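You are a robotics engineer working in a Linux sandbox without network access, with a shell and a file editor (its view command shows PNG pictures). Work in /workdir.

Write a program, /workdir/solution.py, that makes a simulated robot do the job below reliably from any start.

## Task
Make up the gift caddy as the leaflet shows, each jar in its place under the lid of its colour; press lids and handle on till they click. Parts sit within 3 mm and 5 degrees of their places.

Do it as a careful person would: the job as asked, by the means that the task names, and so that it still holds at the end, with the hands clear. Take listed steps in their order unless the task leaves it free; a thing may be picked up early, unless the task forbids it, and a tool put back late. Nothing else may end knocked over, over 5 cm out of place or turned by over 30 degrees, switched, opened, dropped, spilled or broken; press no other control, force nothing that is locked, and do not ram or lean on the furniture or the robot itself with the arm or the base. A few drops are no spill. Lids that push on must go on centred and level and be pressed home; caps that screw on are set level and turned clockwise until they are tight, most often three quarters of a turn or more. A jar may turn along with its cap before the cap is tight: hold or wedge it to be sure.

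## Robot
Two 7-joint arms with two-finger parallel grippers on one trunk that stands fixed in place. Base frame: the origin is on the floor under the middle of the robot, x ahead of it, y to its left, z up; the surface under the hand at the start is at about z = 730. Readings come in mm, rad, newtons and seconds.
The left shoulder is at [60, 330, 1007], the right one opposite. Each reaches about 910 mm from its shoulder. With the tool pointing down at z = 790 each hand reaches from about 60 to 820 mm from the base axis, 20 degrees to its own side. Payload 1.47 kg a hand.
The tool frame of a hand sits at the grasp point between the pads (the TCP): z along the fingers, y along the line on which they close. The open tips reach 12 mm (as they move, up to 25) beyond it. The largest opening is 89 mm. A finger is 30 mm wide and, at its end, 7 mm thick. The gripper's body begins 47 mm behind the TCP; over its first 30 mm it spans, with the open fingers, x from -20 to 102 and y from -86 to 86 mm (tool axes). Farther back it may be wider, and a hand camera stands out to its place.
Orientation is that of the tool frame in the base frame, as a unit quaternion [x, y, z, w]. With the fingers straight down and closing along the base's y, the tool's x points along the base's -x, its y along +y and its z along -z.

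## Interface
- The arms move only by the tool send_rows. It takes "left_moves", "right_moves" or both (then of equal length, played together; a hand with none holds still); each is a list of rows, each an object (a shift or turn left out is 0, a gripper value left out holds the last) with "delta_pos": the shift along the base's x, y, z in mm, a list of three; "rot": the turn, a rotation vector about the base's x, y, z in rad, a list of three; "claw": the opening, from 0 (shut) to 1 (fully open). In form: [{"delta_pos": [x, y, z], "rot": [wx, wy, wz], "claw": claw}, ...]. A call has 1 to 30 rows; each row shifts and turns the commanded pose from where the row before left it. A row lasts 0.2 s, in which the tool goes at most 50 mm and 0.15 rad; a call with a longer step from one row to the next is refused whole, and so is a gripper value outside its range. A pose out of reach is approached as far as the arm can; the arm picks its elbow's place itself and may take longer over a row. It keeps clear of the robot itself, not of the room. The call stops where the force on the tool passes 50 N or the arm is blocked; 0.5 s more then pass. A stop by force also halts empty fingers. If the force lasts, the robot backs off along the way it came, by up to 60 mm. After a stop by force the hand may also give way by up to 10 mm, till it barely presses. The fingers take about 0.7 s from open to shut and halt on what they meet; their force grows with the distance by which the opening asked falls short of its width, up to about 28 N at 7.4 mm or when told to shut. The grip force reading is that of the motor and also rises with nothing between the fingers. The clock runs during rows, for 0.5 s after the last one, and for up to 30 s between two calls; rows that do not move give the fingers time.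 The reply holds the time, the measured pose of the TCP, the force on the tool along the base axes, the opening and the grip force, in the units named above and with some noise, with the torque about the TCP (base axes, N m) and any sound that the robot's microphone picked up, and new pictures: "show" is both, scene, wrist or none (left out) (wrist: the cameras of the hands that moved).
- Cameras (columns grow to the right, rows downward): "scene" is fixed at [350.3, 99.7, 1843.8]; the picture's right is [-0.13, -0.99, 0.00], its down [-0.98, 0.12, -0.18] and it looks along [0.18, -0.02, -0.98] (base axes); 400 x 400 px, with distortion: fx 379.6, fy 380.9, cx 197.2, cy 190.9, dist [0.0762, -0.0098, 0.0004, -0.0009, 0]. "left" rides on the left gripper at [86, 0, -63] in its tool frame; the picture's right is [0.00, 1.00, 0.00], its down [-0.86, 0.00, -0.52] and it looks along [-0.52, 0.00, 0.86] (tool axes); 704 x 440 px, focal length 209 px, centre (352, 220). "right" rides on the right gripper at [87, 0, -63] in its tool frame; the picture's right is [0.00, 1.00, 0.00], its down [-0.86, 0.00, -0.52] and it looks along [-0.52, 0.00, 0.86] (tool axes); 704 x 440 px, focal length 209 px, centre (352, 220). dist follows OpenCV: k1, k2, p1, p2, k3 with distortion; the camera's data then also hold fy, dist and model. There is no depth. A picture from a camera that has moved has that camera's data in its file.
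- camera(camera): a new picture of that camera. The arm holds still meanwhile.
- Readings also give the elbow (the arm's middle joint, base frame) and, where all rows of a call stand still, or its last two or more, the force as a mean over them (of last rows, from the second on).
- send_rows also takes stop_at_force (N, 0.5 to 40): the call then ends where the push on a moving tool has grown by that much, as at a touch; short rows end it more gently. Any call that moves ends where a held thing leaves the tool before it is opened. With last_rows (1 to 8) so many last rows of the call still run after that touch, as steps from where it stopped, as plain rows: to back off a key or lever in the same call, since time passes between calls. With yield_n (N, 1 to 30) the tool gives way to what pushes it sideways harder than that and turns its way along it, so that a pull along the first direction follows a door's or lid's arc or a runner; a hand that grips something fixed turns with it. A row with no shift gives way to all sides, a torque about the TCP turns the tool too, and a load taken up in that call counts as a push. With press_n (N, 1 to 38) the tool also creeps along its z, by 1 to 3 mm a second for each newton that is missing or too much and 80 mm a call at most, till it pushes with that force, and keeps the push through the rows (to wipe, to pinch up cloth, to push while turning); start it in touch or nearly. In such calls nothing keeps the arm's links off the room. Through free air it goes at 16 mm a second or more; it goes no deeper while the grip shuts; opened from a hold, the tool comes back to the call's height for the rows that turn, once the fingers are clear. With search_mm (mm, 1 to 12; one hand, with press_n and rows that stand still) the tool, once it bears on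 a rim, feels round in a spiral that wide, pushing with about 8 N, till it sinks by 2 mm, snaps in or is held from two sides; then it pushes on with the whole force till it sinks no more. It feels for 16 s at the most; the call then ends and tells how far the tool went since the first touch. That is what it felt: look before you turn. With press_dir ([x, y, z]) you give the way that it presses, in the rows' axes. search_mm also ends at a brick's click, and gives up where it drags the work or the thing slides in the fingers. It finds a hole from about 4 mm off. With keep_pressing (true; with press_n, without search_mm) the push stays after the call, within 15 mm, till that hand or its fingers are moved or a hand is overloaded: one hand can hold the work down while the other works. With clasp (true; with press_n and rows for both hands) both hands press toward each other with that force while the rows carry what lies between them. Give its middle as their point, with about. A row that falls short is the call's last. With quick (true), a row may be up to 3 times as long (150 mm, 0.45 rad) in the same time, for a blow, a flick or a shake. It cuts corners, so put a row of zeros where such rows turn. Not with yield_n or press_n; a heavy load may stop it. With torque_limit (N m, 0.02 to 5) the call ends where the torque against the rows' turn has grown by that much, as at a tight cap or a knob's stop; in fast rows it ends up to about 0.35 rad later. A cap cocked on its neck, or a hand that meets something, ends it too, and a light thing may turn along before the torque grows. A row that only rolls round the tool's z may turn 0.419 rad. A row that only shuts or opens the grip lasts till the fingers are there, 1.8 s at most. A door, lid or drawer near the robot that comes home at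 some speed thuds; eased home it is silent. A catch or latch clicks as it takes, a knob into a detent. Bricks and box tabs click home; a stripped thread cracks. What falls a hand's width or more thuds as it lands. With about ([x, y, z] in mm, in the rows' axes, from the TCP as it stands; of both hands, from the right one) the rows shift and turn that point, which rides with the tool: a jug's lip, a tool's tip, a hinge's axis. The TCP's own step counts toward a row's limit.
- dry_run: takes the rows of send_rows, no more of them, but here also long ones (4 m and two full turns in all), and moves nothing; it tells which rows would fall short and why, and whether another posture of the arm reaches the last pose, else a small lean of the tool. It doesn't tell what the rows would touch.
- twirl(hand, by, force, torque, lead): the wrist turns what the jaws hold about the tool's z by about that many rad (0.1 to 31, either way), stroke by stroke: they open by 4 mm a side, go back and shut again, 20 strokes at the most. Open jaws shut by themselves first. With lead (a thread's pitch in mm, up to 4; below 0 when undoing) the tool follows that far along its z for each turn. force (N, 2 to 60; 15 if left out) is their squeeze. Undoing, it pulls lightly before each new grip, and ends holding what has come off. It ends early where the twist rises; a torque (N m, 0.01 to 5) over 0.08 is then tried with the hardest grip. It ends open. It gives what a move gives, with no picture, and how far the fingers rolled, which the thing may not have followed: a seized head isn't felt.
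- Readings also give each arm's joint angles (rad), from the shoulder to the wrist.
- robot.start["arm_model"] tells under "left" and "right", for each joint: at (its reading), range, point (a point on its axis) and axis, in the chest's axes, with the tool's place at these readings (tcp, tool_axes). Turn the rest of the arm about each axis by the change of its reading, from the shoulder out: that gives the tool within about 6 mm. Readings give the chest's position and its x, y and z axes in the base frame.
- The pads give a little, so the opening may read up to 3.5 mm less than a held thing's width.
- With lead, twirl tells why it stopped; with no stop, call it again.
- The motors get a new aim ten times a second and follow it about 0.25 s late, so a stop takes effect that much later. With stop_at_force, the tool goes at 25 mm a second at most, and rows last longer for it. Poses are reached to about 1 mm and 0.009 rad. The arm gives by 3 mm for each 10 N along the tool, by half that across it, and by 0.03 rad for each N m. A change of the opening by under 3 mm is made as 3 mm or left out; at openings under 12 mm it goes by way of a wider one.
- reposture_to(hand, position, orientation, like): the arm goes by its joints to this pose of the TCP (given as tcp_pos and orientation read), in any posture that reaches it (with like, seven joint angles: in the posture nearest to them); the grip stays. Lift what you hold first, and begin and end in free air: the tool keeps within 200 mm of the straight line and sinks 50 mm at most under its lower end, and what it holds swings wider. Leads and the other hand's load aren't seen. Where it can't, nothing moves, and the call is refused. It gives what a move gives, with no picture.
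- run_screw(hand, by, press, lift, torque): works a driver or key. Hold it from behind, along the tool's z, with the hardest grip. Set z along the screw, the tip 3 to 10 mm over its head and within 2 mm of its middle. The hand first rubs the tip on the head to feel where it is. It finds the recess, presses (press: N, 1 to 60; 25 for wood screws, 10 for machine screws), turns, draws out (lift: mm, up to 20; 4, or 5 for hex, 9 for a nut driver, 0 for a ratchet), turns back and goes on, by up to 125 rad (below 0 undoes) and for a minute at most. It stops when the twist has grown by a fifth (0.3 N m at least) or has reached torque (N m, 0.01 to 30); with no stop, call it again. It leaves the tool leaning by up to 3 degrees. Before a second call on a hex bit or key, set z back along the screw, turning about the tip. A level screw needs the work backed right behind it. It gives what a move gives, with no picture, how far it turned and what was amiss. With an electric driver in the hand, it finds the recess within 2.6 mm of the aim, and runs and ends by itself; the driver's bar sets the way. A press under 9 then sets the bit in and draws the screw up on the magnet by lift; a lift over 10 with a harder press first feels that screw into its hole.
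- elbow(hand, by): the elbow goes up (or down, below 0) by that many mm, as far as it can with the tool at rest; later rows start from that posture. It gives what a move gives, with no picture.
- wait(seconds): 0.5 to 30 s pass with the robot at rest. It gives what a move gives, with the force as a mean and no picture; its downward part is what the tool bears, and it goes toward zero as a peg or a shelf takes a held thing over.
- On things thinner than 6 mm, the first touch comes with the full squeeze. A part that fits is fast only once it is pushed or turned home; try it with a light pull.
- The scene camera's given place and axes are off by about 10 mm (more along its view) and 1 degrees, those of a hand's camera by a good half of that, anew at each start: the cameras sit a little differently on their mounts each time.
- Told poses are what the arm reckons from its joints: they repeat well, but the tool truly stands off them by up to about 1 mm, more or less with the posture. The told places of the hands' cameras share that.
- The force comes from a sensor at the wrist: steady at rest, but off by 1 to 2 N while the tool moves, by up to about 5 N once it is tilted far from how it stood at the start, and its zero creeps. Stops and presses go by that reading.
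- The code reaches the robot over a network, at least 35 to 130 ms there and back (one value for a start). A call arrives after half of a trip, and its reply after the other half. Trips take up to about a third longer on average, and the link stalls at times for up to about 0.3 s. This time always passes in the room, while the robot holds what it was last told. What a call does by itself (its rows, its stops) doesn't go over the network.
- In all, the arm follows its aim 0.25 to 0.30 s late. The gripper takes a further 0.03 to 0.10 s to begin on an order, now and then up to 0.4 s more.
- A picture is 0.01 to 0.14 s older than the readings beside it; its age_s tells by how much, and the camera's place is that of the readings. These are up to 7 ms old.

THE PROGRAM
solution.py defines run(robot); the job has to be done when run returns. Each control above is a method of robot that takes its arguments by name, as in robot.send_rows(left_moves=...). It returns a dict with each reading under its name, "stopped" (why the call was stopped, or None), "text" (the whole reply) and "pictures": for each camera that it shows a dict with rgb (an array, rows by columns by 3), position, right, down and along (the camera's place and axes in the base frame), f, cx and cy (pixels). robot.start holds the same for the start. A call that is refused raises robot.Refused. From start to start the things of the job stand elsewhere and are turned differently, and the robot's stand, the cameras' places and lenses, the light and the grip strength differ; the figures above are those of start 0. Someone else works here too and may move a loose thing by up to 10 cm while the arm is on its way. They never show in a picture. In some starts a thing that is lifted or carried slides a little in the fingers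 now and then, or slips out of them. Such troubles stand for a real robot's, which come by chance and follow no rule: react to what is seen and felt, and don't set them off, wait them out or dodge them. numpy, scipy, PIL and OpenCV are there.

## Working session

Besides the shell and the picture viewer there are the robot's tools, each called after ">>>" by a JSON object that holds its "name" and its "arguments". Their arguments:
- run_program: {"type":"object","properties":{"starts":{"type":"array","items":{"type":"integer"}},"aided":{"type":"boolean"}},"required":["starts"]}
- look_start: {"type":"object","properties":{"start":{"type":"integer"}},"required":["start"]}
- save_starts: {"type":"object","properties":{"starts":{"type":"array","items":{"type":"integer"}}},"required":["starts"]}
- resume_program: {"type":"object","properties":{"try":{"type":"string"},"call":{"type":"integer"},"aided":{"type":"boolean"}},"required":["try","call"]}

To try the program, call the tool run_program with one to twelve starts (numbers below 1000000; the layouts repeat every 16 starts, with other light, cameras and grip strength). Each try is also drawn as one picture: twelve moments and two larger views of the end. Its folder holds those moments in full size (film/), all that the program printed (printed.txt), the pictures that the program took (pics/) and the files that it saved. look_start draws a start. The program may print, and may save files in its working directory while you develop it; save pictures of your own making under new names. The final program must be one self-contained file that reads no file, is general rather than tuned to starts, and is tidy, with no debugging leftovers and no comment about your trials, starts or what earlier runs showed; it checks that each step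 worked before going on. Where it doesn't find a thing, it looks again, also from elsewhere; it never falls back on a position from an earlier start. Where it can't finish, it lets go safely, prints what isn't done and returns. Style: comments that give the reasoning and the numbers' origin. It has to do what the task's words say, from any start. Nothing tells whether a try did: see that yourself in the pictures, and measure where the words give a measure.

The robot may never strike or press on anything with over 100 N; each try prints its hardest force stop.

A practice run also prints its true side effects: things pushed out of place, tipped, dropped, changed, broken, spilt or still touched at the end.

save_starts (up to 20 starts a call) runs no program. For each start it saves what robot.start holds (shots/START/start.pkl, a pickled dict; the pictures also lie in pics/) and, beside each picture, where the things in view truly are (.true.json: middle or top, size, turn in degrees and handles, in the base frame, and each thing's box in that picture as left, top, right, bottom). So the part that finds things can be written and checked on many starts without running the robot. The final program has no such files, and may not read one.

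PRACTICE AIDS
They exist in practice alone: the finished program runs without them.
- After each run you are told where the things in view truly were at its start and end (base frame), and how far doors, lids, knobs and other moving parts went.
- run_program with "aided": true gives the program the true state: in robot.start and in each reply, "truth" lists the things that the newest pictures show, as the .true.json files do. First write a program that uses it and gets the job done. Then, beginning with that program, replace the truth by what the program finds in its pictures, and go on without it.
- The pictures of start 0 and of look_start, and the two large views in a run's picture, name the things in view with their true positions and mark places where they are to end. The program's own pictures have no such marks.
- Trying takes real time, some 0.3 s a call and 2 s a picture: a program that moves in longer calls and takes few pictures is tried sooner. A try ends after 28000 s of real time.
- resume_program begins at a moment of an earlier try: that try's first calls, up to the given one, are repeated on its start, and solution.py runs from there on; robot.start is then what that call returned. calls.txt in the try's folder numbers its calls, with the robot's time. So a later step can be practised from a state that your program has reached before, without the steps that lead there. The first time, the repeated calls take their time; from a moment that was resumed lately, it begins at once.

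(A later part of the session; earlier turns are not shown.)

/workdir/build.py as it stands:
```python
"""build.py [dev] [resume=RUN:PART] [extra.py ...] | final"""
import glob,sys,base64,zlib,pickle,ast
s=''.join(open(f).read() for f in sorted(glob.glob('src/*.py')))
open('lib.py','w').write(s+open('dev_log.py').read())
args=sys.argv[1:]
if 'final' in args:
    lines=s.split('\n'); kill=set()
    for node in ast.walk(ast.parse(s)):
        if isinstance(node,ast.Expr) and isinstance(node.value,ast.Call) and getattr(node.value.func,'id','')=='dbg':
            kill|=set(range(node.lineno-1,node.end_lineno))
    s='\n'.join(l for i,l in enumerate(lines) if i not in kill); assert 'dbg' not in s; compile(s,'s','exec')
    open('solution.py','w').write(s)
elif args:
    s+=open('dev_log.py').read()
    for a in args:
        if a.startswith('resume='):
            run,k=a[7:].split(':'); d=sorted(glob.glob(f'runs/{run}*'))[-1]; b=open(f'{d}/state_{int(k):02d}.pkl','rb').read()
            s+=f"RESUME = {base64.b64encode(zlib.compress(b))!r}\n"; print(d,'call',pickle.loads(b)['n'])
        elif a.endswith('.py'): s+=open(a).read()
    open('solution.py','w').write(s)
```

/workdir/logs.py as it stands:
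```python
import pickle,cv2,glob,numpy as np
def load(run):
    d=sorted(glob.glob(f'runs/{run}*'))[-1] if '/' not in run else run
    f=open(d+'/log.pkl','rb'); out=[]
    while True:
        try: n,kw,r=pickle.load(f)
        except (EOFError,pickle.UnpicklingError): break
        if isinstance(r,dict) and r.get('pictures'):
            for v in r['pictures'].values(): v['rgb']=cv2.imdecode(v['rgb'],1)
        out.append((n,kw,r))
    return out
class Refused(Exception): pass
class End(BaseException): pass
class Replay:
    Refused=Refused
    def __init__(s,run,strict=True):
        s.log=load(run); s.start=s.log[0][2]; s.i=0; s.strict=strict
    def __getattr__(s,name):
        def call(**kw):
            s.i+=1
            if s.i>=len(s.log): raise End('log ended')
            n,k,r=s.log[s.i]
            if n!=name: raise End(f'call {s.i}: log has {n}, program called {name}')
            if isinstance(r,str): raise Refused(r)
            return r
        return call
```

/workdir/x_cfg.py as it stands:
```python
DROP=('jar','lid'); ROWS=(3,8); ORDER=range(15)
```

View /workdir/runs/026_start33/film.png

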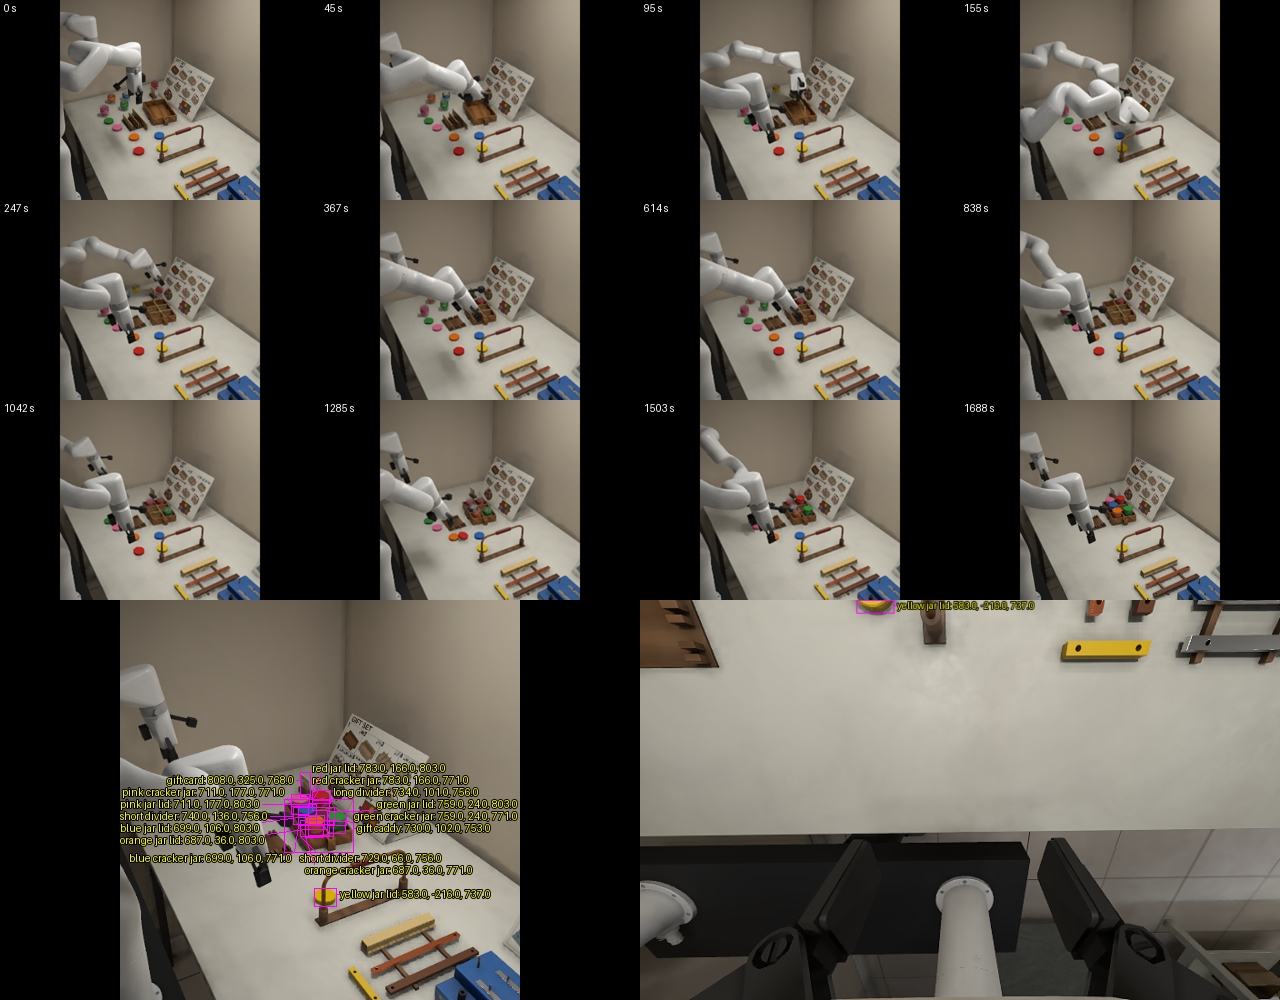

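```bash
cd /workdir && grep -v -E "candidate|scores|in cell" runs/026_start36/dbg.txt | awk '$1>=476 && $1<=520 || $1>=574 && $1<=600 || $1>=682 && $1<=700' | cut -c1-150; grep -h -E "merits" runs/026*/dbg.txt | sed -e 's/.*\(\[[-0-9., ]*\]\) *\(ERR.*\)\?$/\1/' | tr '\n' ' ' | cut -c1-1500
```

```text
476  1121   merits red lid [0.72, 0.74, 0.74, 0.74, 0.75]  ERR [ 0.5  1.4 -0.6]
482  1145   merits red lid [0.51, 0.51, 0.52, 0.53, 0.54]  ERR [ 1.2  1.6 -3.1]
482  1145 found red lid 15 [ 486.   66.  735.]  ERR [ 1.2  1.6 -3.1]
482  1145 red lid: left cost 13.2 tilt 36 x -2 yaw -7 -> -45 [ 0.8  0.3 -0.4  2.3 -2.   0.1  2.3]
485  1158   fit red lid: 0.37 [-1.1 -0.4  0. ] [ 0. -0.  0.]  ERR [ 0.1  1.2 -3.1]
487  1163   gripped 58.9 [ 0.1 -0.  -0.3] [-0.2  0.2  0. ]
489  1167   in hand 1 0.4 0.48  [-0.  -0.1 -0.9]  ERR [-0.8  0.1 -2.9]
489  1167   fit caddy: 0.89 [ 0.1  0.3  0. ] [ 0.  0. -0.]  ERR [-0.1  0.2  0. ]
489  1167   fit red jar: 0.74 [ 0.3  0.7  0. ] [ 0.  0. -0.]  ERR [ 0.1  0.5  0. ]
491  1173   lowered [-0.1 -1.  14.5] [-0.5  0.   0.3] True
491  1173 TROUBLE the red lid caught on the jar's rim
497  1183   in hand 2 0.37 0.42  [ 0.1 -0.  -0.2]  ERR [-0.3  0.1 -3.5]
497  1183   held  ERR [ 0.8 -1.  -2.5]
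497  1183   fit caddy: 0.81 [-0.  -0.3  0. ] [ 0.   0.  -0.1]  ERR [-0.1 -0.1  0. ]
497  1183   fit red jar: 0.65 [-0.3 -0.2  0. ] [ 0.  0.  0.]  ERR [-0.1 -0.   0. ]
499  1189   lowered [-0.2 -0.5 15.4] [-0.6 -0.2  0.4] True
499  1189 TROUBLE the red lid caught on the jar's rim
502  1197   lowered [ 0.   0.3  6.1] [-0.1  0.   0. ] True
505  1200   fit red lid: 0.83 [-4.8 -2.   0. ] [ 0.  0. -0.]  ERR [-0.8  0.2  0. ]
505  1200 red lid: left cost 11.2 tilt 22 x -2 yaw -45 -> -45 [ 0.5  0.1  0.2  2.6  0.4  0.  -0.5]
509  1209   fit red lid: 0.84 [ 0.2  0.2  0. ] [ 0.  0.  0.]  ERR [-0.5  0.4  0. ]
511  1214   gripped 58.0 [ 0.5 -0.   0.7] [ 0.2  0.1  0.4]
513  1219   in hand 1 0.75 0.74  [ 0.1 -0.1  0.8]  ERR [-0.4  0.6 -0.6]
513  1219   fit caddy: 0.89 [-0.   0.7  0. ] [ 0.   0.   0.1]  ERR [-0.2  0.7  0. ]
513  1219   fit red jar: 0.69 [ 0.3 -0.2  0. ] [ 0.  0.  0.]  ERR [ 0.1  0.6  0. ]
515  1225   lowered [-0.6 -0.6  1.1] [ 0.   0.4  0.6] True
516  1226    press [-0.8  0.2  4.2] [ 0.3  0.2 -0.1] False
517  1227    press [ 0.2  0.2  6.9] [ 0.4  0.  -0.2] False
518  1228    press [-0.4 -0.1 10.1] [ 0.4  0.1 -0.3] False
519  1229    press [  0.1   0.4  13.5] [ 0.2  0.3 -0.4] False
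520  1230    [heard] snap
520  1230    press [ 0.1 -0.4 15.4] [ 0.2  0.  -1.5] True
574  1338   merits green lid [0.72]  ERR [ 0.3  0.6  0. ]
574  1338 found green lid 0 [ 644. -122.  730.]  ERR [ 0.3  0.6  0. ]
574  1338 green lid: right cost 14.5 tilt 30 x -5 yaw 90 -> 45 [ 0.1  0.7  0.1  1.7  0.6  0.8 -1.8]
579  1349   fit green lid: 0.73 [-0.8 -1.7  0. ] [ 0.  0. -0.]  ERR [-0.5 -1.1  0. ]
581  1353   gripped 57.6 [-0.4 -0.  -0. ] [ 0.1  0.   0.1]
583  1358   in hand 1 0.84 0.86  [ 0.1  0.1 -1.7]  ERR [-1.5 -0.6 -0.4]
583  1358   fit caddy: 0.87 [-0.5 -0.1  0. ] [ 0.  0.  0.]  ERR [-0.8 -0.   0. ]
583  1358   fit green jar: 0.75 [ 0.9  0.9  0. ] [ 0.  0.  0.]  ERR [-0.2  0.8  0. ]
585  1364   lowered [ 0.7 -0.5  9.6] [ 0.  -0.2  0.2] True
585  1364 TROUBLE the green lid caught on the jar's rim
591  1374   in hand 2 0.75 0.76  [ 0.4  0.4 -0. ]  ERR [-0.9 -0.7 -0.7]
591  1374   held  ERR [-0.7 -0.5 -0.8]
591  1374   fit caddy: 0.85 [ 0.2  0.3  0. ] [ 0.   0.  -0.1]  ERR [-0.6  0.2  0. ]
591  1374   fit green jar: 0.64 [-0.1 -0.   0. ] [ 0.  0.  0.]  ERR [-0.2  1.   0. ]
593  1381   lowered [ 0.6 -0.8  2. ] [-0.4  0.   1. ] True
594  1382    press [-0.4 -0.1  4.2] [ 0.1  0.1 -0.4] False
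595  1383    press [-1.2 -0.4  6.8] [-0.4  0.  -0.6] False
596  1384    press [-1.8 -0.6 10. ] [-0.2  0.1 -0.7] False
597  1384    press [-0.5 -0.2 12.6] [-0.5  0.  -0.9] False
598  1385    press [-1.5 -0.5 15.1] [-0.2  0.1 -0.9] False
599  1386    press [-2.5 -0.5 19.2] [ 0.   0.1 -1.1] False
600  1387    [heard] snap
600  1387    press [-1.3 -0.1 21.5] [-0.4 -0.2 -2. ] True
683  1558   fit blue lid: 0.44 [ 0.5 -0.8  0. ] [-0.  0.  0.]  ERR [ 0.2 -0.6 -0.5]
685  1563   gripped 57.6 [-0.   0.  -0.9] [ 0.   0.3  0. ]
687  1569   in hand 1 0.86 0.89  [-0.4 -0.7 -2.2]  ERR [-0.   1.5  0.3]
687  1569   fit caddy: 0.91 [-0.8 -0.   0. ] [ 0.   0.  -0.6]  ERR [-0.3 -0.3  0. ]
687  1569   fit blue jar: 0.62 [ 0.  -0.1  0. ] [ 0.  0.  0.]  ERR [-0.6 -0.6  0. ]
689  1575   lowered [-0.2  0.6 11.2] [-0.3  0.   0.1] True
689  1575 TROUBLE the blue lid caught on the jar's rim
695  1585   in hand 2 0.86 0.86  [-0.4 -0.8 -1.5]  ERR [ 0.5  1.3 -0. ]
695  1585   held  ERR [ 0.2  0.8 -1.5]
695  1585   fit caddy: 0.72 [-0.3  1.2  0. ] [ 0.   0.   0.1]  ERR [-0.7  0.9  0. ]
695  1585   fit blue jar: 0.57 [-0.  0.  0.] [ 0.  0.  0.]  ERR [-1.   0.6  0. ]
697  1592   lowered [-0.2  0.   0.8] [-0.3 -0.1  0.9] True
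698  1593    press [-0.2 -0.3  5.1] [-0.2  0.  -0.3] False
699  1594    press [ 0.8  0.2  8.9] [-0.4 -0.1 -0.5] False
700  1595    press [-0.2  0.2 12.3] [-0.5 -0.2 -0.7] False
[ 0.8 -0.9 -0.3] [ 1.1 -1.  -0.3] [-0.5 -0.5  0. ] [-1.2  0.6 -0.3] [-0.2  1.4 -0.3] [-0.3  1.8 -0.3] [ 0.9  0.8 -0.3] [ 1.   1.1 -0.3] [-0.2 -1.  -0.3] [-0.1 -1.3 -0.3] [  9.8 -13.5  -0.3] [ 107.3 -179.    39.4] [-0.3  1.  -0.3] [-0.2  1.1 -0. ] [ 1.3 -0.3  0. ] [ 0.2 -1.1  0. ] [ 1.  -0.3  0. ] [ 0.6 -0.2  0. ] [-173.9  224.1   29.2] [] [] [-168.7  226.7   38.2] [] [0.78] [-0.2  0.3  0.1] [-375.7 -293.    59.8] [0.24, 0.3] [] [] [] [] [0.27, 0.33] [] [] [] [0.26, 0.34, 0.34] [] [ 0.2 -0.2 -0.3] [-0.  -0.6 -0.3] [ 1.3 -1.6 -0.3] [ 1.2 -1.1 -0.3] [ 1.4 -1.  -0.3] [ 1.3  0.6 -0.3] [ 0.9  1.1 -0.3] [ 0.2 -0.4 -0.2] [ 0.8 -0.6  0. ] [ 0.6 -0.4  0. ] [ 0.3 -0.2  0. ] [ 1.2 -0.8  0. ] [ 0.6 -0.7  0. ] [ 0.7 -0.4  0. ] [-2.1  0.4 -0.3] [-1.8  0.3 -0.3] [-2.4  0.5  0.7] [-1.5  1.9 -0.3] [-1.3  1.5 -0.3] [-1.4 -0.6 -0.3] [-1.  -1.  -0.3] [-0.7  1.  -0.3] [-1.   0.9 -0.3] [-2.1  0.2 -0.3] [-1.7  0.1 -0.3] [-1.4  1.6 -0.3] [-1.4  1.6 -0.3] [-1.5  0.5  0. ] [ 0.5  1.4 -0.6] [ 1.2  1.6 -3.1] [-0.1 -0.2  0. ] [ 0.3  0.6  0. ] [ 0.3  0.2  0. ] [ 0.  -0.1  0. ] [ 0.4 -0.   0. ] [0.78] [-0.8  2.7 -0.3] [-0.5  2.7 -0.3] [ 1.7  2.5 -0.3] [ 1.3  2.5 -0.3] [ 2.1  0.6 -0.3] [ 2.1  1.3 -0.3] [ 1.6  2.2  0.7] [ 1.8  2.4  0.7] [17.3  2.4 -0.3] [-1.   1.3 -0.3] [ 1.6 -2.   0.3] [ 0.4 -0.6  0.8] [] [ 1.6  0.1  1.2] [] [ 0.2 -0.9  2.6] [] [ 0.2  0.3  0. ] [ 0.4 -0.1  0. ] [ 0.3  0.2  0. ] [0.76] 
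```

```bash
cd /workdir && cat t_slips.py | head -40; timeout 500 python t_slips.py 00 01 020 021 022 023 2>&1 | tail -40
```

```text
import logs,sys,glob,numpy as np
np.set_printoptions(precision=0,suppress=True)
for d in sorted(sum((glob.glob(f'runs/{p}*') for p in sys.argv[1:]),[])):
    txt=open(d+'/dbg.txt').read()
    if 'left the tool' not in txt: continue
    L=logs.load(d)
    for i,(n,kw,r) in enumerate(L):
        if isinstance(r,dict) and r.get('stopped') and 'left the tool' in r['stopped']:
            s='left' if 'left_moves' in kw or kw.get('hand')=='left' else 'right'
            j=max(k for k in range(i) if L[k][1].get(s+'_moves',[{}])[0].get('claw')==0)
            g=np.array(L[j][2][s+'_tcp_pos']); p=np.array(r[s+'_tcp_pos'])
            nm=[l for l in txt.split('\n') if l.startswith(f'{i:3d}') and 'slipped' in l]
            nm=nm[0].split('the ')[1].split(' slipped')[0] if nm else '?'
            nxt=next(x[2] for x in L[i:] if isinstance(x[2],dict) and x[2].get('truth'))['truth'] if L[0][2].get('truth') else []
            k=nm.split()[-1].replace('jar','cracker')
            c=[(t['centre'],t['yaw']) for t in nxt if k in t['name'] and (k not in('lid','cracker') or nm.split()[0] in t['name']) and np.linalg.norm(np.array(t['centre'])[:2]-p[:2])<120]
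            print(d[5:],i,nm,'grip',g,'moved',p-g,'dt',round(r['t']-L[j][2]['t'],1),'call dt',round(r['t']-L[i-1][2]['t'],1),r['stopped'][:18],r.get('heard'),r[s+'_opening'],c)
Traceback (most recent call last):
  File "/workdir/t_slips.py", line 4, in <module>
    txt=open(d+'/dbg.txt').read()
        ~~~~^^^^^^^^^^^^^^
FileNotFoundError: [Errno 2] No such file or directory: 'runs/002_start4/dbg.txt'
```

```bash
cd /workdir && cat src/65_things.py src/75_table.py
```

```text
# ---------------------------------------------------------------- kinds of things

# A fit's support from which on a thing counts as seen, and that which will do just where it is expected.
SURE, FAINT = 0.4, 0.25


@dataclasses.dataclass
class Kind:
    shape: Shape
    levels: tuple               # heights of the level edges by which it is searched for
    width: int                  # between the pads
    gaps: tuple = ()            # the opening to come with, and the one to let go with
    grasps: list = ()           # the tool's poses in its frame
    turns: list = (pose(),)     # the turns that leave it the same
    leans: list = (pose(),)     # how it may give way when it is gripped
    half: float = 0.0           # of a flat part: half its length
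    paint: np.ndarray = None    # the patches that show its colour
    sure: float = SURE          # the support with which it counts as seen, also a little off its known place
    sign: object = None         # tells from the views if a pose is right, rather than that pose flipped
    flip: np.ndarray = None
    steepest: float = 42.0      # tilted by more degrees than this, it has fallen over
    fallen: "Kind" = None       # what it is when it has fallen over
    spare: "Kind" = None        # the same thing in another grip, for getting it out of a tight spot
    lies: np.ndarray = None     # of a fallen kind: its axes when it lies flat
    rolls: tuple = (0, 180)     # of a fallen kind: the turns about its own z (degrees) that leave it the same
    righted: list = ()          # of a fallen round kind: the poses on the table to which one grip can turn it
    sink: float = 0.0           # how far the tips press on beyond the grasp, to feel the table

    @property
    def is_round(self):
        return len(self.turns) > 2

    @property
    def rests(self):
        """Some poses in which it can be set on the table as it is."""
        rest = pose() if self.lies is None else self.shape.resting(self.lies)
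        return [rest] if self.is_round else [turn @ rest for turn in ANY_WAY[::3] if self.lies is not None]

    def when(self, T):
        """The kind that it is in this pose."""
        return self.fallen.when(T) if self.fallen and tilt_of(T) > self.steepest else self

    def as_gripped(self, T):
        """The poses that it may take as the pads close on it; a flat part that leans is also straightened."""
        ways = [T @ lean for lean in self.leans]
        if self.lies is None and not self.is_round and tilt_of(T) > 8:
            axis, pivot = unit(np.cross(T[:3, 2], UP)), carry(T, 0.75 * self.levels[0] * UP)
            ways += [swung(axis, share * min(tilt_of(T), 30), pivot) @ T for share in (0.5, 1)]
        return ways

    def face_up(self, T):
        """Of the poses in which a fallen thing is the same, the one that its grasps are meant for."""
        if self.lies is None:
            return T
        return max((T @ standing(0, 0, 0, roll) for roll in self.rolls), key=lambda T: T[2, :3] @ self.lies[2])

    def right_way(self, T, views):
        if not self.sign:
            return self.face_up(T)
        return max(self.face_up(T), self.face_up(T @ self.flip), key=lambda T: self.sign(T, views))


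ANY_WAY = [standing(0, 0, 0, yaw) for yaw in range(-180, 180, 15)]
ROUND_TILTS = (-16, -8, 0, 8, 15, 22, 30, 38, 46, 53, 60)
BOTH_WAYS = [pose(), standing(0, 0, 0, 180)]


def pinches(offsets, levels, tilts, width, yaws=(0,)):
    return [pinch(x, level, yaw, tilt, width) for x, level, tilt, yaw in itertools.product(offsets, levels, tilts, yaws)]


# The fingers lean to reach far. On a jar they stay 2 mm above the caddy's rim, on a lid 2 mm above
# the table. A short divider is taken beside its middle, where the long one will cross it; the card
# near an end, so that the finger behind it finds room between two lids.
JARS = Kind(JAR, (JAR_HEIGHT, *BAND), 54, (78, 64), pinches([0], [RIM - FLOOR + 2], (*ROUND_TILTS, 67), 54),
            ANY_WAY, paint=cylinder(JAR_RADIUS + 0.3, *BAND).coat(4, (0, 1)))
LIDS = Kind(LID, (12.8,), 58, (80, 68), pinches([0], [2], ROUND_TILTS, 58),
            ANY_WAY, paint=cylinder(28.5, 0, LID_HEIGHT).coat(4), steepest=100,
            sign=hollow_sign, flip=swung(X, 180, LID_HEIGHT / 2 * UP))
LONG, SHORT = (
    Kind(shape, (40,), 4, (28, 20), pinches(offsets, (10, 20), (0, 12, 24, 36, 46), 4), BOTH_WAYS, half=half,
         paint=shape.solids[0].coat(4))
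    for shape, offsets, half in ((LONG_DIVIDER, (0, -58, 58), 105), (SHORT_DIVIDER, (-26, 26), 69)))
CARDS = Kind(CARD, (68,), 3, (24, 13), pinches((-28, 28), [58], (0,), 3, (0, 180)),
             leans=[swung(X, lean, 63 * UP) for lean in (0, -6, -10, -13, 6, 10, 13)], half=35,
             sign=print_sign, flip=BOTH_WAYS[1])
HANDLES = Kind(HANDLE, (BAR,), 16, (50, 40), pinches((0, -25), [BAR - 19], (0, 15, 30, 45, 55, 65, 72), 16), BOTH_WAYS, half=123,
               paint=HANDLE.solids[-1].coat(4))
CADDIES = Kind(CADDY, (RIM,), 6, (30, 26), [standing(0, 0, 0, yaw) @ pose(109 * Y) @ grasp for yaw in (0, 180)
                                            for grasp in pinches((-34, 34), [18], (-8, -4, 0, 4, 8), 6, (0, 180))], half=134,
               sure=0.5, sign=pocket_sign, flip=BOTH_WAYS[1])


def can_fall(kind, lies, where, grasps, **changes):
    """Tells how a kind is taken when it has fallen over; the grasps count from a height on its own axis."""
    kind.fallen = dataclasses.replace(kind, **dict(
        dict(lies=lies, levels=(), turns=[pose()], grasps=[pose(where * UP, lies.T) @ grasp for grasp in grasps]), **changes))


def edge_pinches(inner, outer):
    """Grasps across a divider's long edges, beside where the other hand will take it over. They are
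    also rolled, for one that lies aslant; toward its top edge only at an end and with the camera
    outward, or the other hand would find no room."""
    return [pose(axes=spin(X, roll)) @ pinch(x, level - 20 * np.sin(np.radians(abs(roll))), yaw, 0, 40)
            for roll, level in itertools.product((0, -14, 14, -28, 28), (-0.8, 0.5))
            for x, yaw in itertools.product((-outer, -inner, inner, outer), (0, 180))
            if roll <= 0 or x == (-outer if yaw else outer)]


# An edge pinch would buckle the card, so the card is taken up only where it still stands or leans.
for divider, offsets in ((LONG, (42, 88)), (SHORT, (20, 52))):
    can_fall(divider, spin(X, 90), 20, edge_pinches(*offsets), width=40, gaps=(53, 53), sink=2.5,
             flip=swung(X, 180, 20 * UP), sign=functools.partial(notch_sign, divider.shape))
can_fall(HANDLES, spin(X, 90), BAR, pinches((-25, 25), [-5], (0, 15, 30), 16, (0, 180)), gaps=(36, 36))
can_fall(JARS, spin(Y, 90), 38, pinches((0, -12), [-15], (0, -10, -20, -32, -44, 15, 30), 54, (0, 180)), shape=LYING_JAR, gaps=(74, 68),
         rolls=range(360), sign=foot_sign, flip=swung(X, 180, np.mean(BAND) * UP), steepest=138, righted=ANY_WAY)
# What is upside down is first set on its side. A lid's top then faces the robot, from where it can be taken again.
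can_fall(JARS.fallen, spin(X, 180), JAR_HEIGHT, pinches([0], [RIM - FLOOR + 2], (0, 30, 46, 58, 67, -25), 54), shape=UPTURNED_JAR,
         gaps=JARS.gaps, turns=ANY_WAY, rolls=[0], sign=None, righted=JARS.fallen.rests)
can_fall(LIDS, spin(X, 180), LID_HEIGHT, pinches([0], [2], (0, 30, 46, 58, -25), 58), turns=ANY_WAY,
         righted=[turn @ LID.resting(spin(Y, -90), 0.8) for turn in ANY_WAY[8:17]])
# A jar that has rolled against something is taken by its ends. The pads reach 17 mm past its axis,
# so that they bear on the rim of its mouth.
JARS.fallen.spare = dataclasses.replace(JARS.fallen, width=70, gaps=(88, 82), grasps=[
    pose(JAR_HEIGHT / 2 * UP, spin(Y, 90).T @ tool_axes(yaw, tilt)) @ pose((17 - tip_length(70)) * UP)
    for yaw in (90, -90) for tilt in (0, 15, 30, 45, 58, -15)])


class Thing:
    """A part of the kit. It stands by itself, or rides with a parent: a hand, the caddy, a jar."""

    def __init__(self, name, kind, seat=None, colour=None):
        self.name, self.seat, self.colour = name, seat, colour
        self.kind = self.upright_kind = kind
        self.parent, self.local, self.origin = None, None, None
        self.lost = self.done = False

    @property
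    def pose(self):
        return self.parent.pose @ self.local if self.parent else self.local

    def put(self, T, parent=None):
        self.parent, self.local = parent, inverse(parent.pose) @ T if parent else T

    def lay(self, T):
        """It rests by itself in this pose, which also tells its kind."""
        self.kind, self.lost = self.upright_kind.when(T), False
        self.put(self.kind.face_up(T))

    def solids(self):
        return self.kind.shape.at(self.pose)


# ---------------------------------------------------------------- what stands where

# The leaflet's plan of the jars, back row first and from left to right, in the caddy's frame.
CELLS = dict(red=(36, 72), yellow=(36, 0), green=(36, -72), pink=(-36, 72), blue=(-36, 0), orange=(-36, -72))
LID_HOME = 60.0         # a closed lid's underside above the jar's
LIDS_TOP = FLOOR + LID_HOME + LID_HEIGHT
CARD_FALL = 8.0         # the card slides the last mm by itself, where the lids leave no room for a finger
HANDLE_HOME = 10.0

# Where the left camera goes to see the table (place, yaw, tilt, roll); the right one mirrors it.
# The turns about all three axes are what reveals the camera's mount.
SURVEY = [((560, 250, 1090), 0, 30, 0), ((700, 260, 1060), 0, 48, 0), ((620, 100, 1070), -45, 25, 15),
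          ((520, 120, 1050), -90, 10, 0), ((560, 330, 1050), 55, 15, -15), ((480, 200, 1080), -20, 38, -18),
          ((600, 60, 1020), -10, 5, 0)]
TOP = (270, -620), (1010, 720)      # the corners of the part of the table where the kit is laid out
WHOLE_TOP = (190, -620), (1010, 720)    # a jar can roll right up to the front edge

TUMBLING = dict(x=4, y=4, z=4, roll=8, pitch=4, yaw=4)      # the spans of a fit in all freedoms


def overviews(arm, offset=(0, 0, 0)):
    """The tool's poses for a look over the table."""
    return [pose(np.add(place, offset) * (1, arm.sign, 1) - axes @ CAMERA_AT, axes) for place, yaw, tilt, roll in SURVEY
            for axes in [tool_axes(arm.sign * yaw, tilt, arm.sign * roll)]]


def search(plan, shape, base, levels, yaws, count):
    """The likeliest poses of a shape, each fitted to the views, with its support."""
    spans = dict(x=5, y=5, yaw=3) if len(yaws) > 1 else dict(x=5, y=5)
    return [fit(shape, T, plan.views, spans) for T in plan.places_for(shape, base, levels, yaws, count)]


class Table:
    """The arms, the kit and all that is in their way."""

    def __init__(self, robot):
        self.robot, self.arms = robot, [Arm(robot, "left"), Arm(robot, "right")]
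        self.caddy = Thing("caddy", CADDIES)
        self.dividers = [Thing("long divider", LONG, standing(0, 0, FLOOR, 90), "pale"),
                         Thing("first short divider", SHORT, standing(0, 36, FLOOR), "pale"),
                         Thing("second short divider", SHORT, standing(0, -36, FLOOR), "pale")]
        self.jars = [Thing(f"{colour} jar", JARS, standing(*cell, FLOOR), colour) for colour, cell in CELLS.items()]
        self.lids = [Thing(f"{jar.colour} lid", LIDS, raised(jar.seat, LID_HOME), jar.colour) for jar in self.jars]
        self.card = Thing("card", CARDS, standing(-78.5, 0, POCKET_FLOOR, -90))
        self.handle = Thing("handle", HANDLES, standing(0, 0, HANDLE_HOME, 90), "red")
        self.parts = [*self.dividers, *self.jars, *self.lids, self.card, self.handle]
        self.fixtures, self.ground = [], []

    def other(self, arm):
        return self.arms[arm is self.arms[0]]

    def solids(self, *but):
        """All that is known to stand there, but for some things and whatever rides with them."""
        things = [thing for thing in [self.caddy] + self.parts
                  if thing.local is not None and thing not in but and thing.parent not in but]
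        return self.fixtures + [solid for thing in things for solid in thing.solids()]

    def obstacles(self, arm, *but, other_rests=False):
        return self.solids(arm, *but) + self.other(arm).solids(other_rests) + self.ground

    def look(self, arm):
        return arm.view(arm.picture(), arm.pose, self.other(arm).hand())

    def survey(self):
        """Finds the cameras' mounts and everything on the table; if need be, from more places."""
        views, points = [], []
        # The left elbow may begin right next to the wall; that way it only draws away from it.
        left = self.arms[0]
        T, joints = left.linkage.leaned(left.joints, 12)
        if joints is not None:
            left.swing(T, joints)
        for arm in self.arms[::-1]:
            arm.swing(arm.rest, arm.rest_joints)
            arm.grip(WIDE_OPEN)
        # What is still faint after a second round will be seen from nearer before it is gripped.
        for offset, least in (((0, 0, 0), SURE + 0.04), ((-70, -30, -20), SURE - 0.06)):
            for arm in self.arms:
                pictures, tools = [], []
                for T in overviews(arm, offset):
                    if any(arm.swing(T, joints) for joints in arm.linkage.postures(T)):
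                        pictures.append(arm.picture())
                        tools.append(arm.pose)
                arm.swing(arm.rest, arm.rest_joints)
                arm.mount, seen = calibrate(pictures, tools, arm.mount)
                arm.white = white_of(map(arm.view, pictures, tools))
                points.append(seen)
                views += map(arm.view, pictures, tools)
            plan = Plan(views, *TOP)
            missing = self.identify(plan, least)
            if not missing:
                self.fixtures += LEAFLET.at(find_leaflet(np.vstack(points), views, self.caddy.pose[:3, 3]))
                self.add_wall(find_wall(plan))
                self.ground = [Clutter(plan, self.solids()), box((200, 1200), (-1500, 1500), (TABLE - 40, TABLE))]
                return
        raise Trouble("can't find the " + ", ".join(missing))

    def add_wall(self, wall):
        self.fixtures.append(wall)
        for arm in self.arms:
            arm.linkage.leftmost = wall.T[1, 3] - wall.half[1] - 170

    def identify(self, plan, least):
        """Finds the kit in a plan of the whole table, and tells what lacks the least support."""
        views, base, missing = plan.views, TABLE + STAND_FLOOR, []
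        for thing in self.parts:
            thing.local = None

        def best(name, found):
            T, support = max(found, key=lambda pair: pair[1], default=(pose(), 0))
            dbg(name, T[:3, 3], round(yaw_of(T), 1), round(support, 2))
            if support < least:
                missing.append(name)
            return T

        self.caddy.put(CADDIES.right_way(best("caddy", search(plan, CADDY, TABLE, (RIM,), range(0, 180, 3), 3)), views))
        # A flat part alone looks like any straight edge, so each is searched for with its stand.
        filled = sum((shape.moved(slot) for shape, slot in RACK_SLOTS), RACK)
        rack = best("dividers", search(plan, filled, base, (40, -2), range(0, 360, 3), 3))
        for divider, (shape, slot) in zip(self.dividers, RACK_SLOTS):
            divider.put(fit(shape, rack @ slot, views, dict(x=8, y=2, yaw=1))[0])
        self.handle.put(best("handle", search(plan, HANDLE + HANDLE_STAND, base, (BAR, 35.5, -2), range(0, 180, 3), 3)))
        self.fixtures = RACK.at(rack) + HANDLE_STAND.at(self.handle.pose)
        # The card has play in its stand, so it is fitted once more by itself.
        stands = search(plan, CARD + CARD_STAND, base, (68, 14.5, -4), range(0, 180, 6), 12)
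        card = best("card", [fit(CARD, T, views, dict(x=3, y=3), CARD_STAND.at(T)) for T, _ in stands if self.has_room(CARD, T)])
        self.card.put(CARDS.right_way(card, views))
        self.fixtures += CARD_STAND.at(card)
        for things in (self.jars, self.lids):
            kind = things[0].kind
            found = [T for T, support in search(plan, kind.shape, TABLE, kind.levels, (0,), 16)
                     if support > least and self.has_room(kind.shape, T)]
            tints = [tint_at(kind.paint, T, views, kind.shape.at(T)) for T in found]
            errors = np.array([[mismatch(tint, thing.colour) for tint in tints] for thing in things])
            named = {i: j for i, j in zip(*linear_sum_assignment(errors)) if errors[i, j] < 1}
            for i, thing in enumerate(things):
                if i in named:
                    thing.put(found[named[i]])
                else:
                    missing.append(thing.name)
            dbg([(thing.colour, *thing.pose[:2, 3].round().astype(int).tolist()) for thing in things if thing.local is not None])
        return missing

    def fitted(self, thing, views, spans, frame=None, guess=None, kind=None):
        """A thing's pose as new views show it, and its support. The fit starts from its known pose
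        and the spans count in a level frame there, unless others are given."""
        guess = thing.pose if guess is None else guess
        frame = standing(*guess[:3, 3], yaw_of(guess)) if frame is None else frame
        local = inverse(frame) @ guess
        riders = [solid for part in self.parts if part.parent is thing for solid in part.kind.shape.at(guess @ part.local)]
        T, support = fit((kind or thing.kind).shape.moved(local), frame, views, spans, self.solids(thing) + riders)
        return T @ local, support

    def refit(self, thing, views, spans):
        """Corrects a thing's pose from new views, and tells whether they bear it out."""
        T, support = self.fitted(thing, views, spans)
        dbg(f"  fit {thing.name}: {support:.2f}", (T - thing.pose)[:3, 3], np.degrees(turn_between(thing.pose, T)), truth=(thing, T))
        # Faint edges, such as a clear jar's from above, will do if they are just where expected.
        seen = support > (FAINT if np.linalg.norm((T - thing.pose)[:3, 3]) < 2 else thing.kind.sure)
        if seen:
            thing.put(T, thing.parent)
        return seen

    def has_room(self, shape, T, *but):
        """Whether a shape at T rests on something and is a thing of its own, not some known thing
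        seen again: a clear jar's foot looks much like a lid, and the caddy's wall like a divider."""
        points = carry(T, shape.skin[:, :3])
        gaps = np.min([solid.distance(points) for solid in self.solids(*but)], axis=0)
        height = points[:, 2].min() - TABLE
        return np.median(gaps) > 5 and height > -12 and min(gaps.min(), height) < 10

    def has_colour(self, thing, kind, T, views):
        """Whether the views show a thing's colour where they would if it stood at T."""
        return mismatch(tint_at(kind.paint, T, views, kind.shape.at(T) + self.solids(thing)), thing.colour) < 1

    def sightings(self, thing, views, guesses, spans, astray):
        """Support and pose for those guesses at a thing that the views bear out."""
        def possible(T):
            return (not thing.colour or self.has_colour(thing, kind, T, views)) and self.has_room(kind.shape, T, thing, *astray)

        for T in guesses:
            kind = thing.upright_kind.when(T)
            if possible(T):
                for _ in range(2):
                    frame = T @ pose(kind.shape.edges[:, :3].mean(axis=0))
                    T, support = self.fitted(thing, views, spans, frame if spans is TUMBLING else pose(frame[:3, 3]), T, kind)
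                dbg("  candidate", thing.name, T[:3, 3], T[:3, 2], round(support, 2), truth=(thing, T))
                if support > SURE and possible(T):
                    yield support, kind.right_way(T, views)

    def standing_still(self, thing, plan, astray):
        """The sightings of a thing that has only been moved."""
        kind = thing.upright_kind
        base = TABLE + STAND_FLOOR * (thing in (self.card, self.handle))
        guesses = plan.places_for(kind.shape, base, kind.levels, (0,) if kind.is_round else range(0, 180, 3), 40)
        return list(self.sightings(thing, plan.views, guesses, dict(x=6, y=6, yaw=4), astray))

    def in_cells(self, jar, views):
        """The sightings of a jar that has dropped into a free cell, either way up. The wood tinges
        its label there, so the crackers have to tell the colour."""
        for cell in (self.caddy.pose @ other.seat for other in self.jars if other is jar or not other.done):
            if mismatch(tint_at(CRACKERS, cell, views, self.solids(jar)), jar.colour) < 1:
                for guess in (cell, cell @ swung(X, 180, JAR_HEIGHT / 2 * UP)):
                    T, support = self.fitted(jar, views, dict(x=7, y=7), cell, guess, JARS.when(guess))
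                    dbg("  in cell", T[:3, 3], round(support, 2), truth=(jar, T))
                    if support > SURE:
                        yield support, T

    def tumbled(self, thing, plan, astray):
        """The sightings of a thing that may have fallen in any way. Those fits that are free to tilt
        count a little less, and less still where they leave some of the colour uncovered."""
        kind = thing.upright_kind
        outline = Silhouette(kind.paint, thing.colour, plan.views, self.solids(thing, *astray))
        # Shade and shine shift a hue by up to 30 degrees, and some crackers are as pale as the dividers.
        alike = [part for part in self.jars + self.lids + [self.handle] if abs(COLOURS[part.colour][0] - COLOURS[thing.colour][0]) < 30]
        for part in alike + (self.dividers + self.jars) * (thing in self.dividers):
            if part is not thing:
                outline.discount(carry(part.pose, part.kind.shape.skin[:, :3]))
        for _ in range(3):
            guesses = outline.search(plan.corner, plan.places[-1, -1])
            best, most = guesses[0], max(1e-6, outline.score(guesses[0]))
            dbg("  scores", best[:3, 3], np.round([100 * outline.score(T) / most for T in guesses]))
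            # The colour doesn't tell up from down, nor where the handle's legs are.
            rolls = range(0, 360, 10) if thing is self.handle else (0, 180)
            guesses = [T @ swung(X, roll, outline.middle) for T in guesses[:12 // len(rolls) or 1] for roll in rolls]
            found = [(support - 1.08 + outline.score(T) / most, T)
                     for support, T in self.sightings(thing, plan.views, guesses, TUMBLING, astray)]
            if kind.is_round:
                # Most likely it rests on the table: on one of its ends, or on its side.
                rests = [kind.shape.resting(axes, TABLE) for axes in
                         [np.eye(3), spin(X, 180)] + [spin(UP, yaw) @ spin(Y, 90) for yaw in range(0, 180, 30)]]
                guesses = [shifted(T, carry(best - T, outline.middle) * (1, 1, 0)) for T in rests]
                found += self.sightings(thing, plan.views, guesses, dict(x=10, y=10, yaw=15), astray)
            if found:
                break
            outline.discount(carry(best, kind.paint[:, :3]))
        return found

    def locate(self, thing, plan, *astray):
        """The best sighting of a thing in a plan, in a list that is empty if there is none."""
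        def weighed(merit, T):
            # Crackers show edges everywhere, but their saturation is about 0.3, a label's 0.5 and more.
            label = tint_at(JARS.paint, T, plan.views, JAR.at(T) + self.solids(thing)) if thing in self.jars else 1
            return merit * min(1, abs(label) / 0.5), T

        found = [] if thing in self.dividers else self.standing_still(thing, plan, astray)
        if thing in self.jars:
            found += self.in_cells(thing, plan.views)
        if thing.colour and not any(weighed(*seen)[0] > SURE + 0.15 for seen in found):
            found += self.tumbled(thing, plan, astray)
        found = sorted(itertools.starmap(weighed, found), key=lambda seen: seen[0])
        dbg("  merits", thing.name, [round(float(merit), 2) for merit, _ in found[-5:]], truth=(thing, found[-1][1]) if found else None)
        return [(merit, T) for merit, T in found[-1:] if merit > 0]
```

```bash
cd /workdir && R=$(ls runs | sed 's/_.*//' | sort -u | while read r; do ls runs/${r}_*/dbg.txt >/dev/null 2>&1 && echo $r; done | tr '\n' ' '); echo $R; for d in runs/*/; do [ -f $d/dbg.txt ] && grep -H "left the tool" $d/dbg.txt | cut -c1-60; done | awk -F/ '{print $2}' | sort | uniq -c | tr '\n' ' '
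```

```text
012 013 014 015 016 017 018 019 020 021 022 023 024 025 026
      1 016_start6       1 018_start22       1 018_start25       1 018_start27       1 018_start28       1 019_start25       1 020_start17       1 020_start25       1 020_start28       1 020_start30       1 022_start17       2 022_start28       1 023_start33       1 023_start35       1 024_start19       1 024_start22       2 024_start27       1 025_start22       1 025_start29       2 026_start36 
```

```bash
cd /workdir && timeout 570 python t_slips.py 016 018 019 020 022 023 024 025 026 2>&1 | cut -c1-210
```

```text
016_start6 82 second short divider grip [510. 108. 782.] moved [23. -7. 65.] dt 3.0 call dt 1.6 stopped in row 5 ( None 0.0 [([510.0, 83.0, 754.0], -90.0)]
018_start22 297 orange lid grip [484. -88. 756.] moved [117. 101.  67.] dt 2.3 call dt 2.3 stopped in row 7 ( None 0.0 []
018_start25 40 long divider grip [590. 181. 779.] moved [53. -1. 48.] dt 3.1 call dt 1.6 stopped in row 4 ( None 0.0 [([591.0, 179.0, 754.0], -90.0), ([550.0, 180.0, 754.0], -90.0)]
018_start27 187 red lid grip [ 556. -156.  758.] moved [14. 35. 77.] dt 1.9 call dt 1.9 stopped in row 5 ( None 0.0 [([566.0, -156.0, 737.0], -103.0)]
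018_start28 80 second short divider grip [510. 108. 781.] moved [23. -7. 46.] dt 2.8 call dt 1.4 stopped in row 4 ( None 0.0 [([479.0, 79.0, 734.0], -90.0)]
019_start25 112 red jar grip [396. 262. 798.] moved [154.  -6.  59.] dt 2.2 call dt 2.2 stopped in row 7 ( None 0.0 []
020_start17 118 yellow jar grip [728. 438. 799.] moved [ -0.   0. 103.] dt 1.9 call dt 1.9 stopped in row 5 ( None 0.0 [([691.0, 377.0, 757.0], 146.0)]
020_start25 156 blue jar grip [520. 363. 794.] moved [ 24. -23. 101.] dt 2.0 call dt 2.0 stopped in row 6 ( None 0.0 [([528.0, 370.0, 765.0], -4.0)]
020_start28 60 first short divider grip [550. 105. 779.] moved [50.  6. 90.] dt 3.4 call dt 2.1 stopped in row 8 ( None 0.0 [([510.0, 80.0, 754.0], -90.0), ([596.0, 87.0, 748.0], -75.0)]
020_start30 63 first short divider grip [549. 105. 778.] moved [14.  4. 90.] dt 2.9 call dt 1.6 stopped in row 5 ( None 0.0 [([508.0, 80.0, 754.0], -90.0), ([533.0, 79.0, 748.0], -90.0)]
022_start17 180 blue jar grip [623. 369. 796.] moved [  31. -109.  130.] dt 2.7 call dt 2.7 stopped in row 9 ( thud 0.0 [([570.0, 263.0, 759.0], -163.0)]
022_start28 113 yellow jar grip [448. 313. 798.] moved [ 41. -29. 100.] dt 1.8 call dt 1.8 stopped in row 6 ( None 0.0 [([506.0, 361.0, 757.0], 116.0)]
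022_start28 394 handle grip [ 621. -288.  879.] moved [  5.  13. 115.] dt 3.1 call dt 1.9 stopped in row 5 ( None 0.0 []
023_start33 119 ? grip [719. 382. 827.] moved [-7.  8. 17.] dt 1.2 call dt 1.2 stopped (left hand None 0.0 []
023_start35 104 ? grip [880. 328. 800.] moved [ 0. -0. 93.] dt 1.8 call dt 1.8 stopped in row 4 ( None 0.0 []
024_start19 102 red jar grip [880. 329. 798.] moved [-130. -148.  104.] dt 3.2 call dt 3.2 stopped in row 11  None 0.0 []
024_start22 177 yellow jar grip [439. 422. 799.] moved [ 194. -211.   82.] dt 3.1 call dt 3.1 stopped in row 12  None 0.0 [([627.0, 201.0, 757.0], 67.0)]
024_start27 127 yellow jar grip [422. 244. 797.] moved [105. -41.  54.] dt 2.0 call dt 2.0 stopped in row 6 ( None 0.0 [([449.0, 177.0, 757.0], 4.0)]
024_start27 167 green jar grip [780. 513. 799.] moved [ -4. -34. 130.] dt 2.6 call dt 2.6 stopped in row 7 ( thud 0.0 [([720.0, 440.0, 757.0], -25.0)]
025_start22 577 red lid grip [ 734. -106.  758.] moved [ -2.  26. 100.] dt 2.2 call dt 2.2 stopped in row 5 ( None 0.0 [([724.0, -93.0, 737.0], 34.0)]
025_start29 664 pink lid grip [387. -39. 754.] moved [ 43.  32. 165.] dt 4.9 call dt 4.9 stopped in row 9 ( thud 0.0 [([409.0, -19.0, 737.0], 131.0)]
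026_start36 273 green jar grip [554. 184. 768.] moved [ 2.  2. 45.] dt 3.1 call dt 1.9 stopped in row 5 ( None 0.0 [([577.0, 220.0, 757.0], -129.0)]
026_start36 432 ? grip [457. 234. 797.] moved [  6. -93.  45.] dt 2.1 call dt 2.1 stopped in row 5 ( None 0.0 []
```

```bash
cd /workdir && echo "DROP=('divider','handle','card'); ROWS=(1,7); ORDER=[0,1,2,15,16]" > x_cfg.py && python build.py dev x_cfg.py x_drop.py
```

```text
(no output)
```

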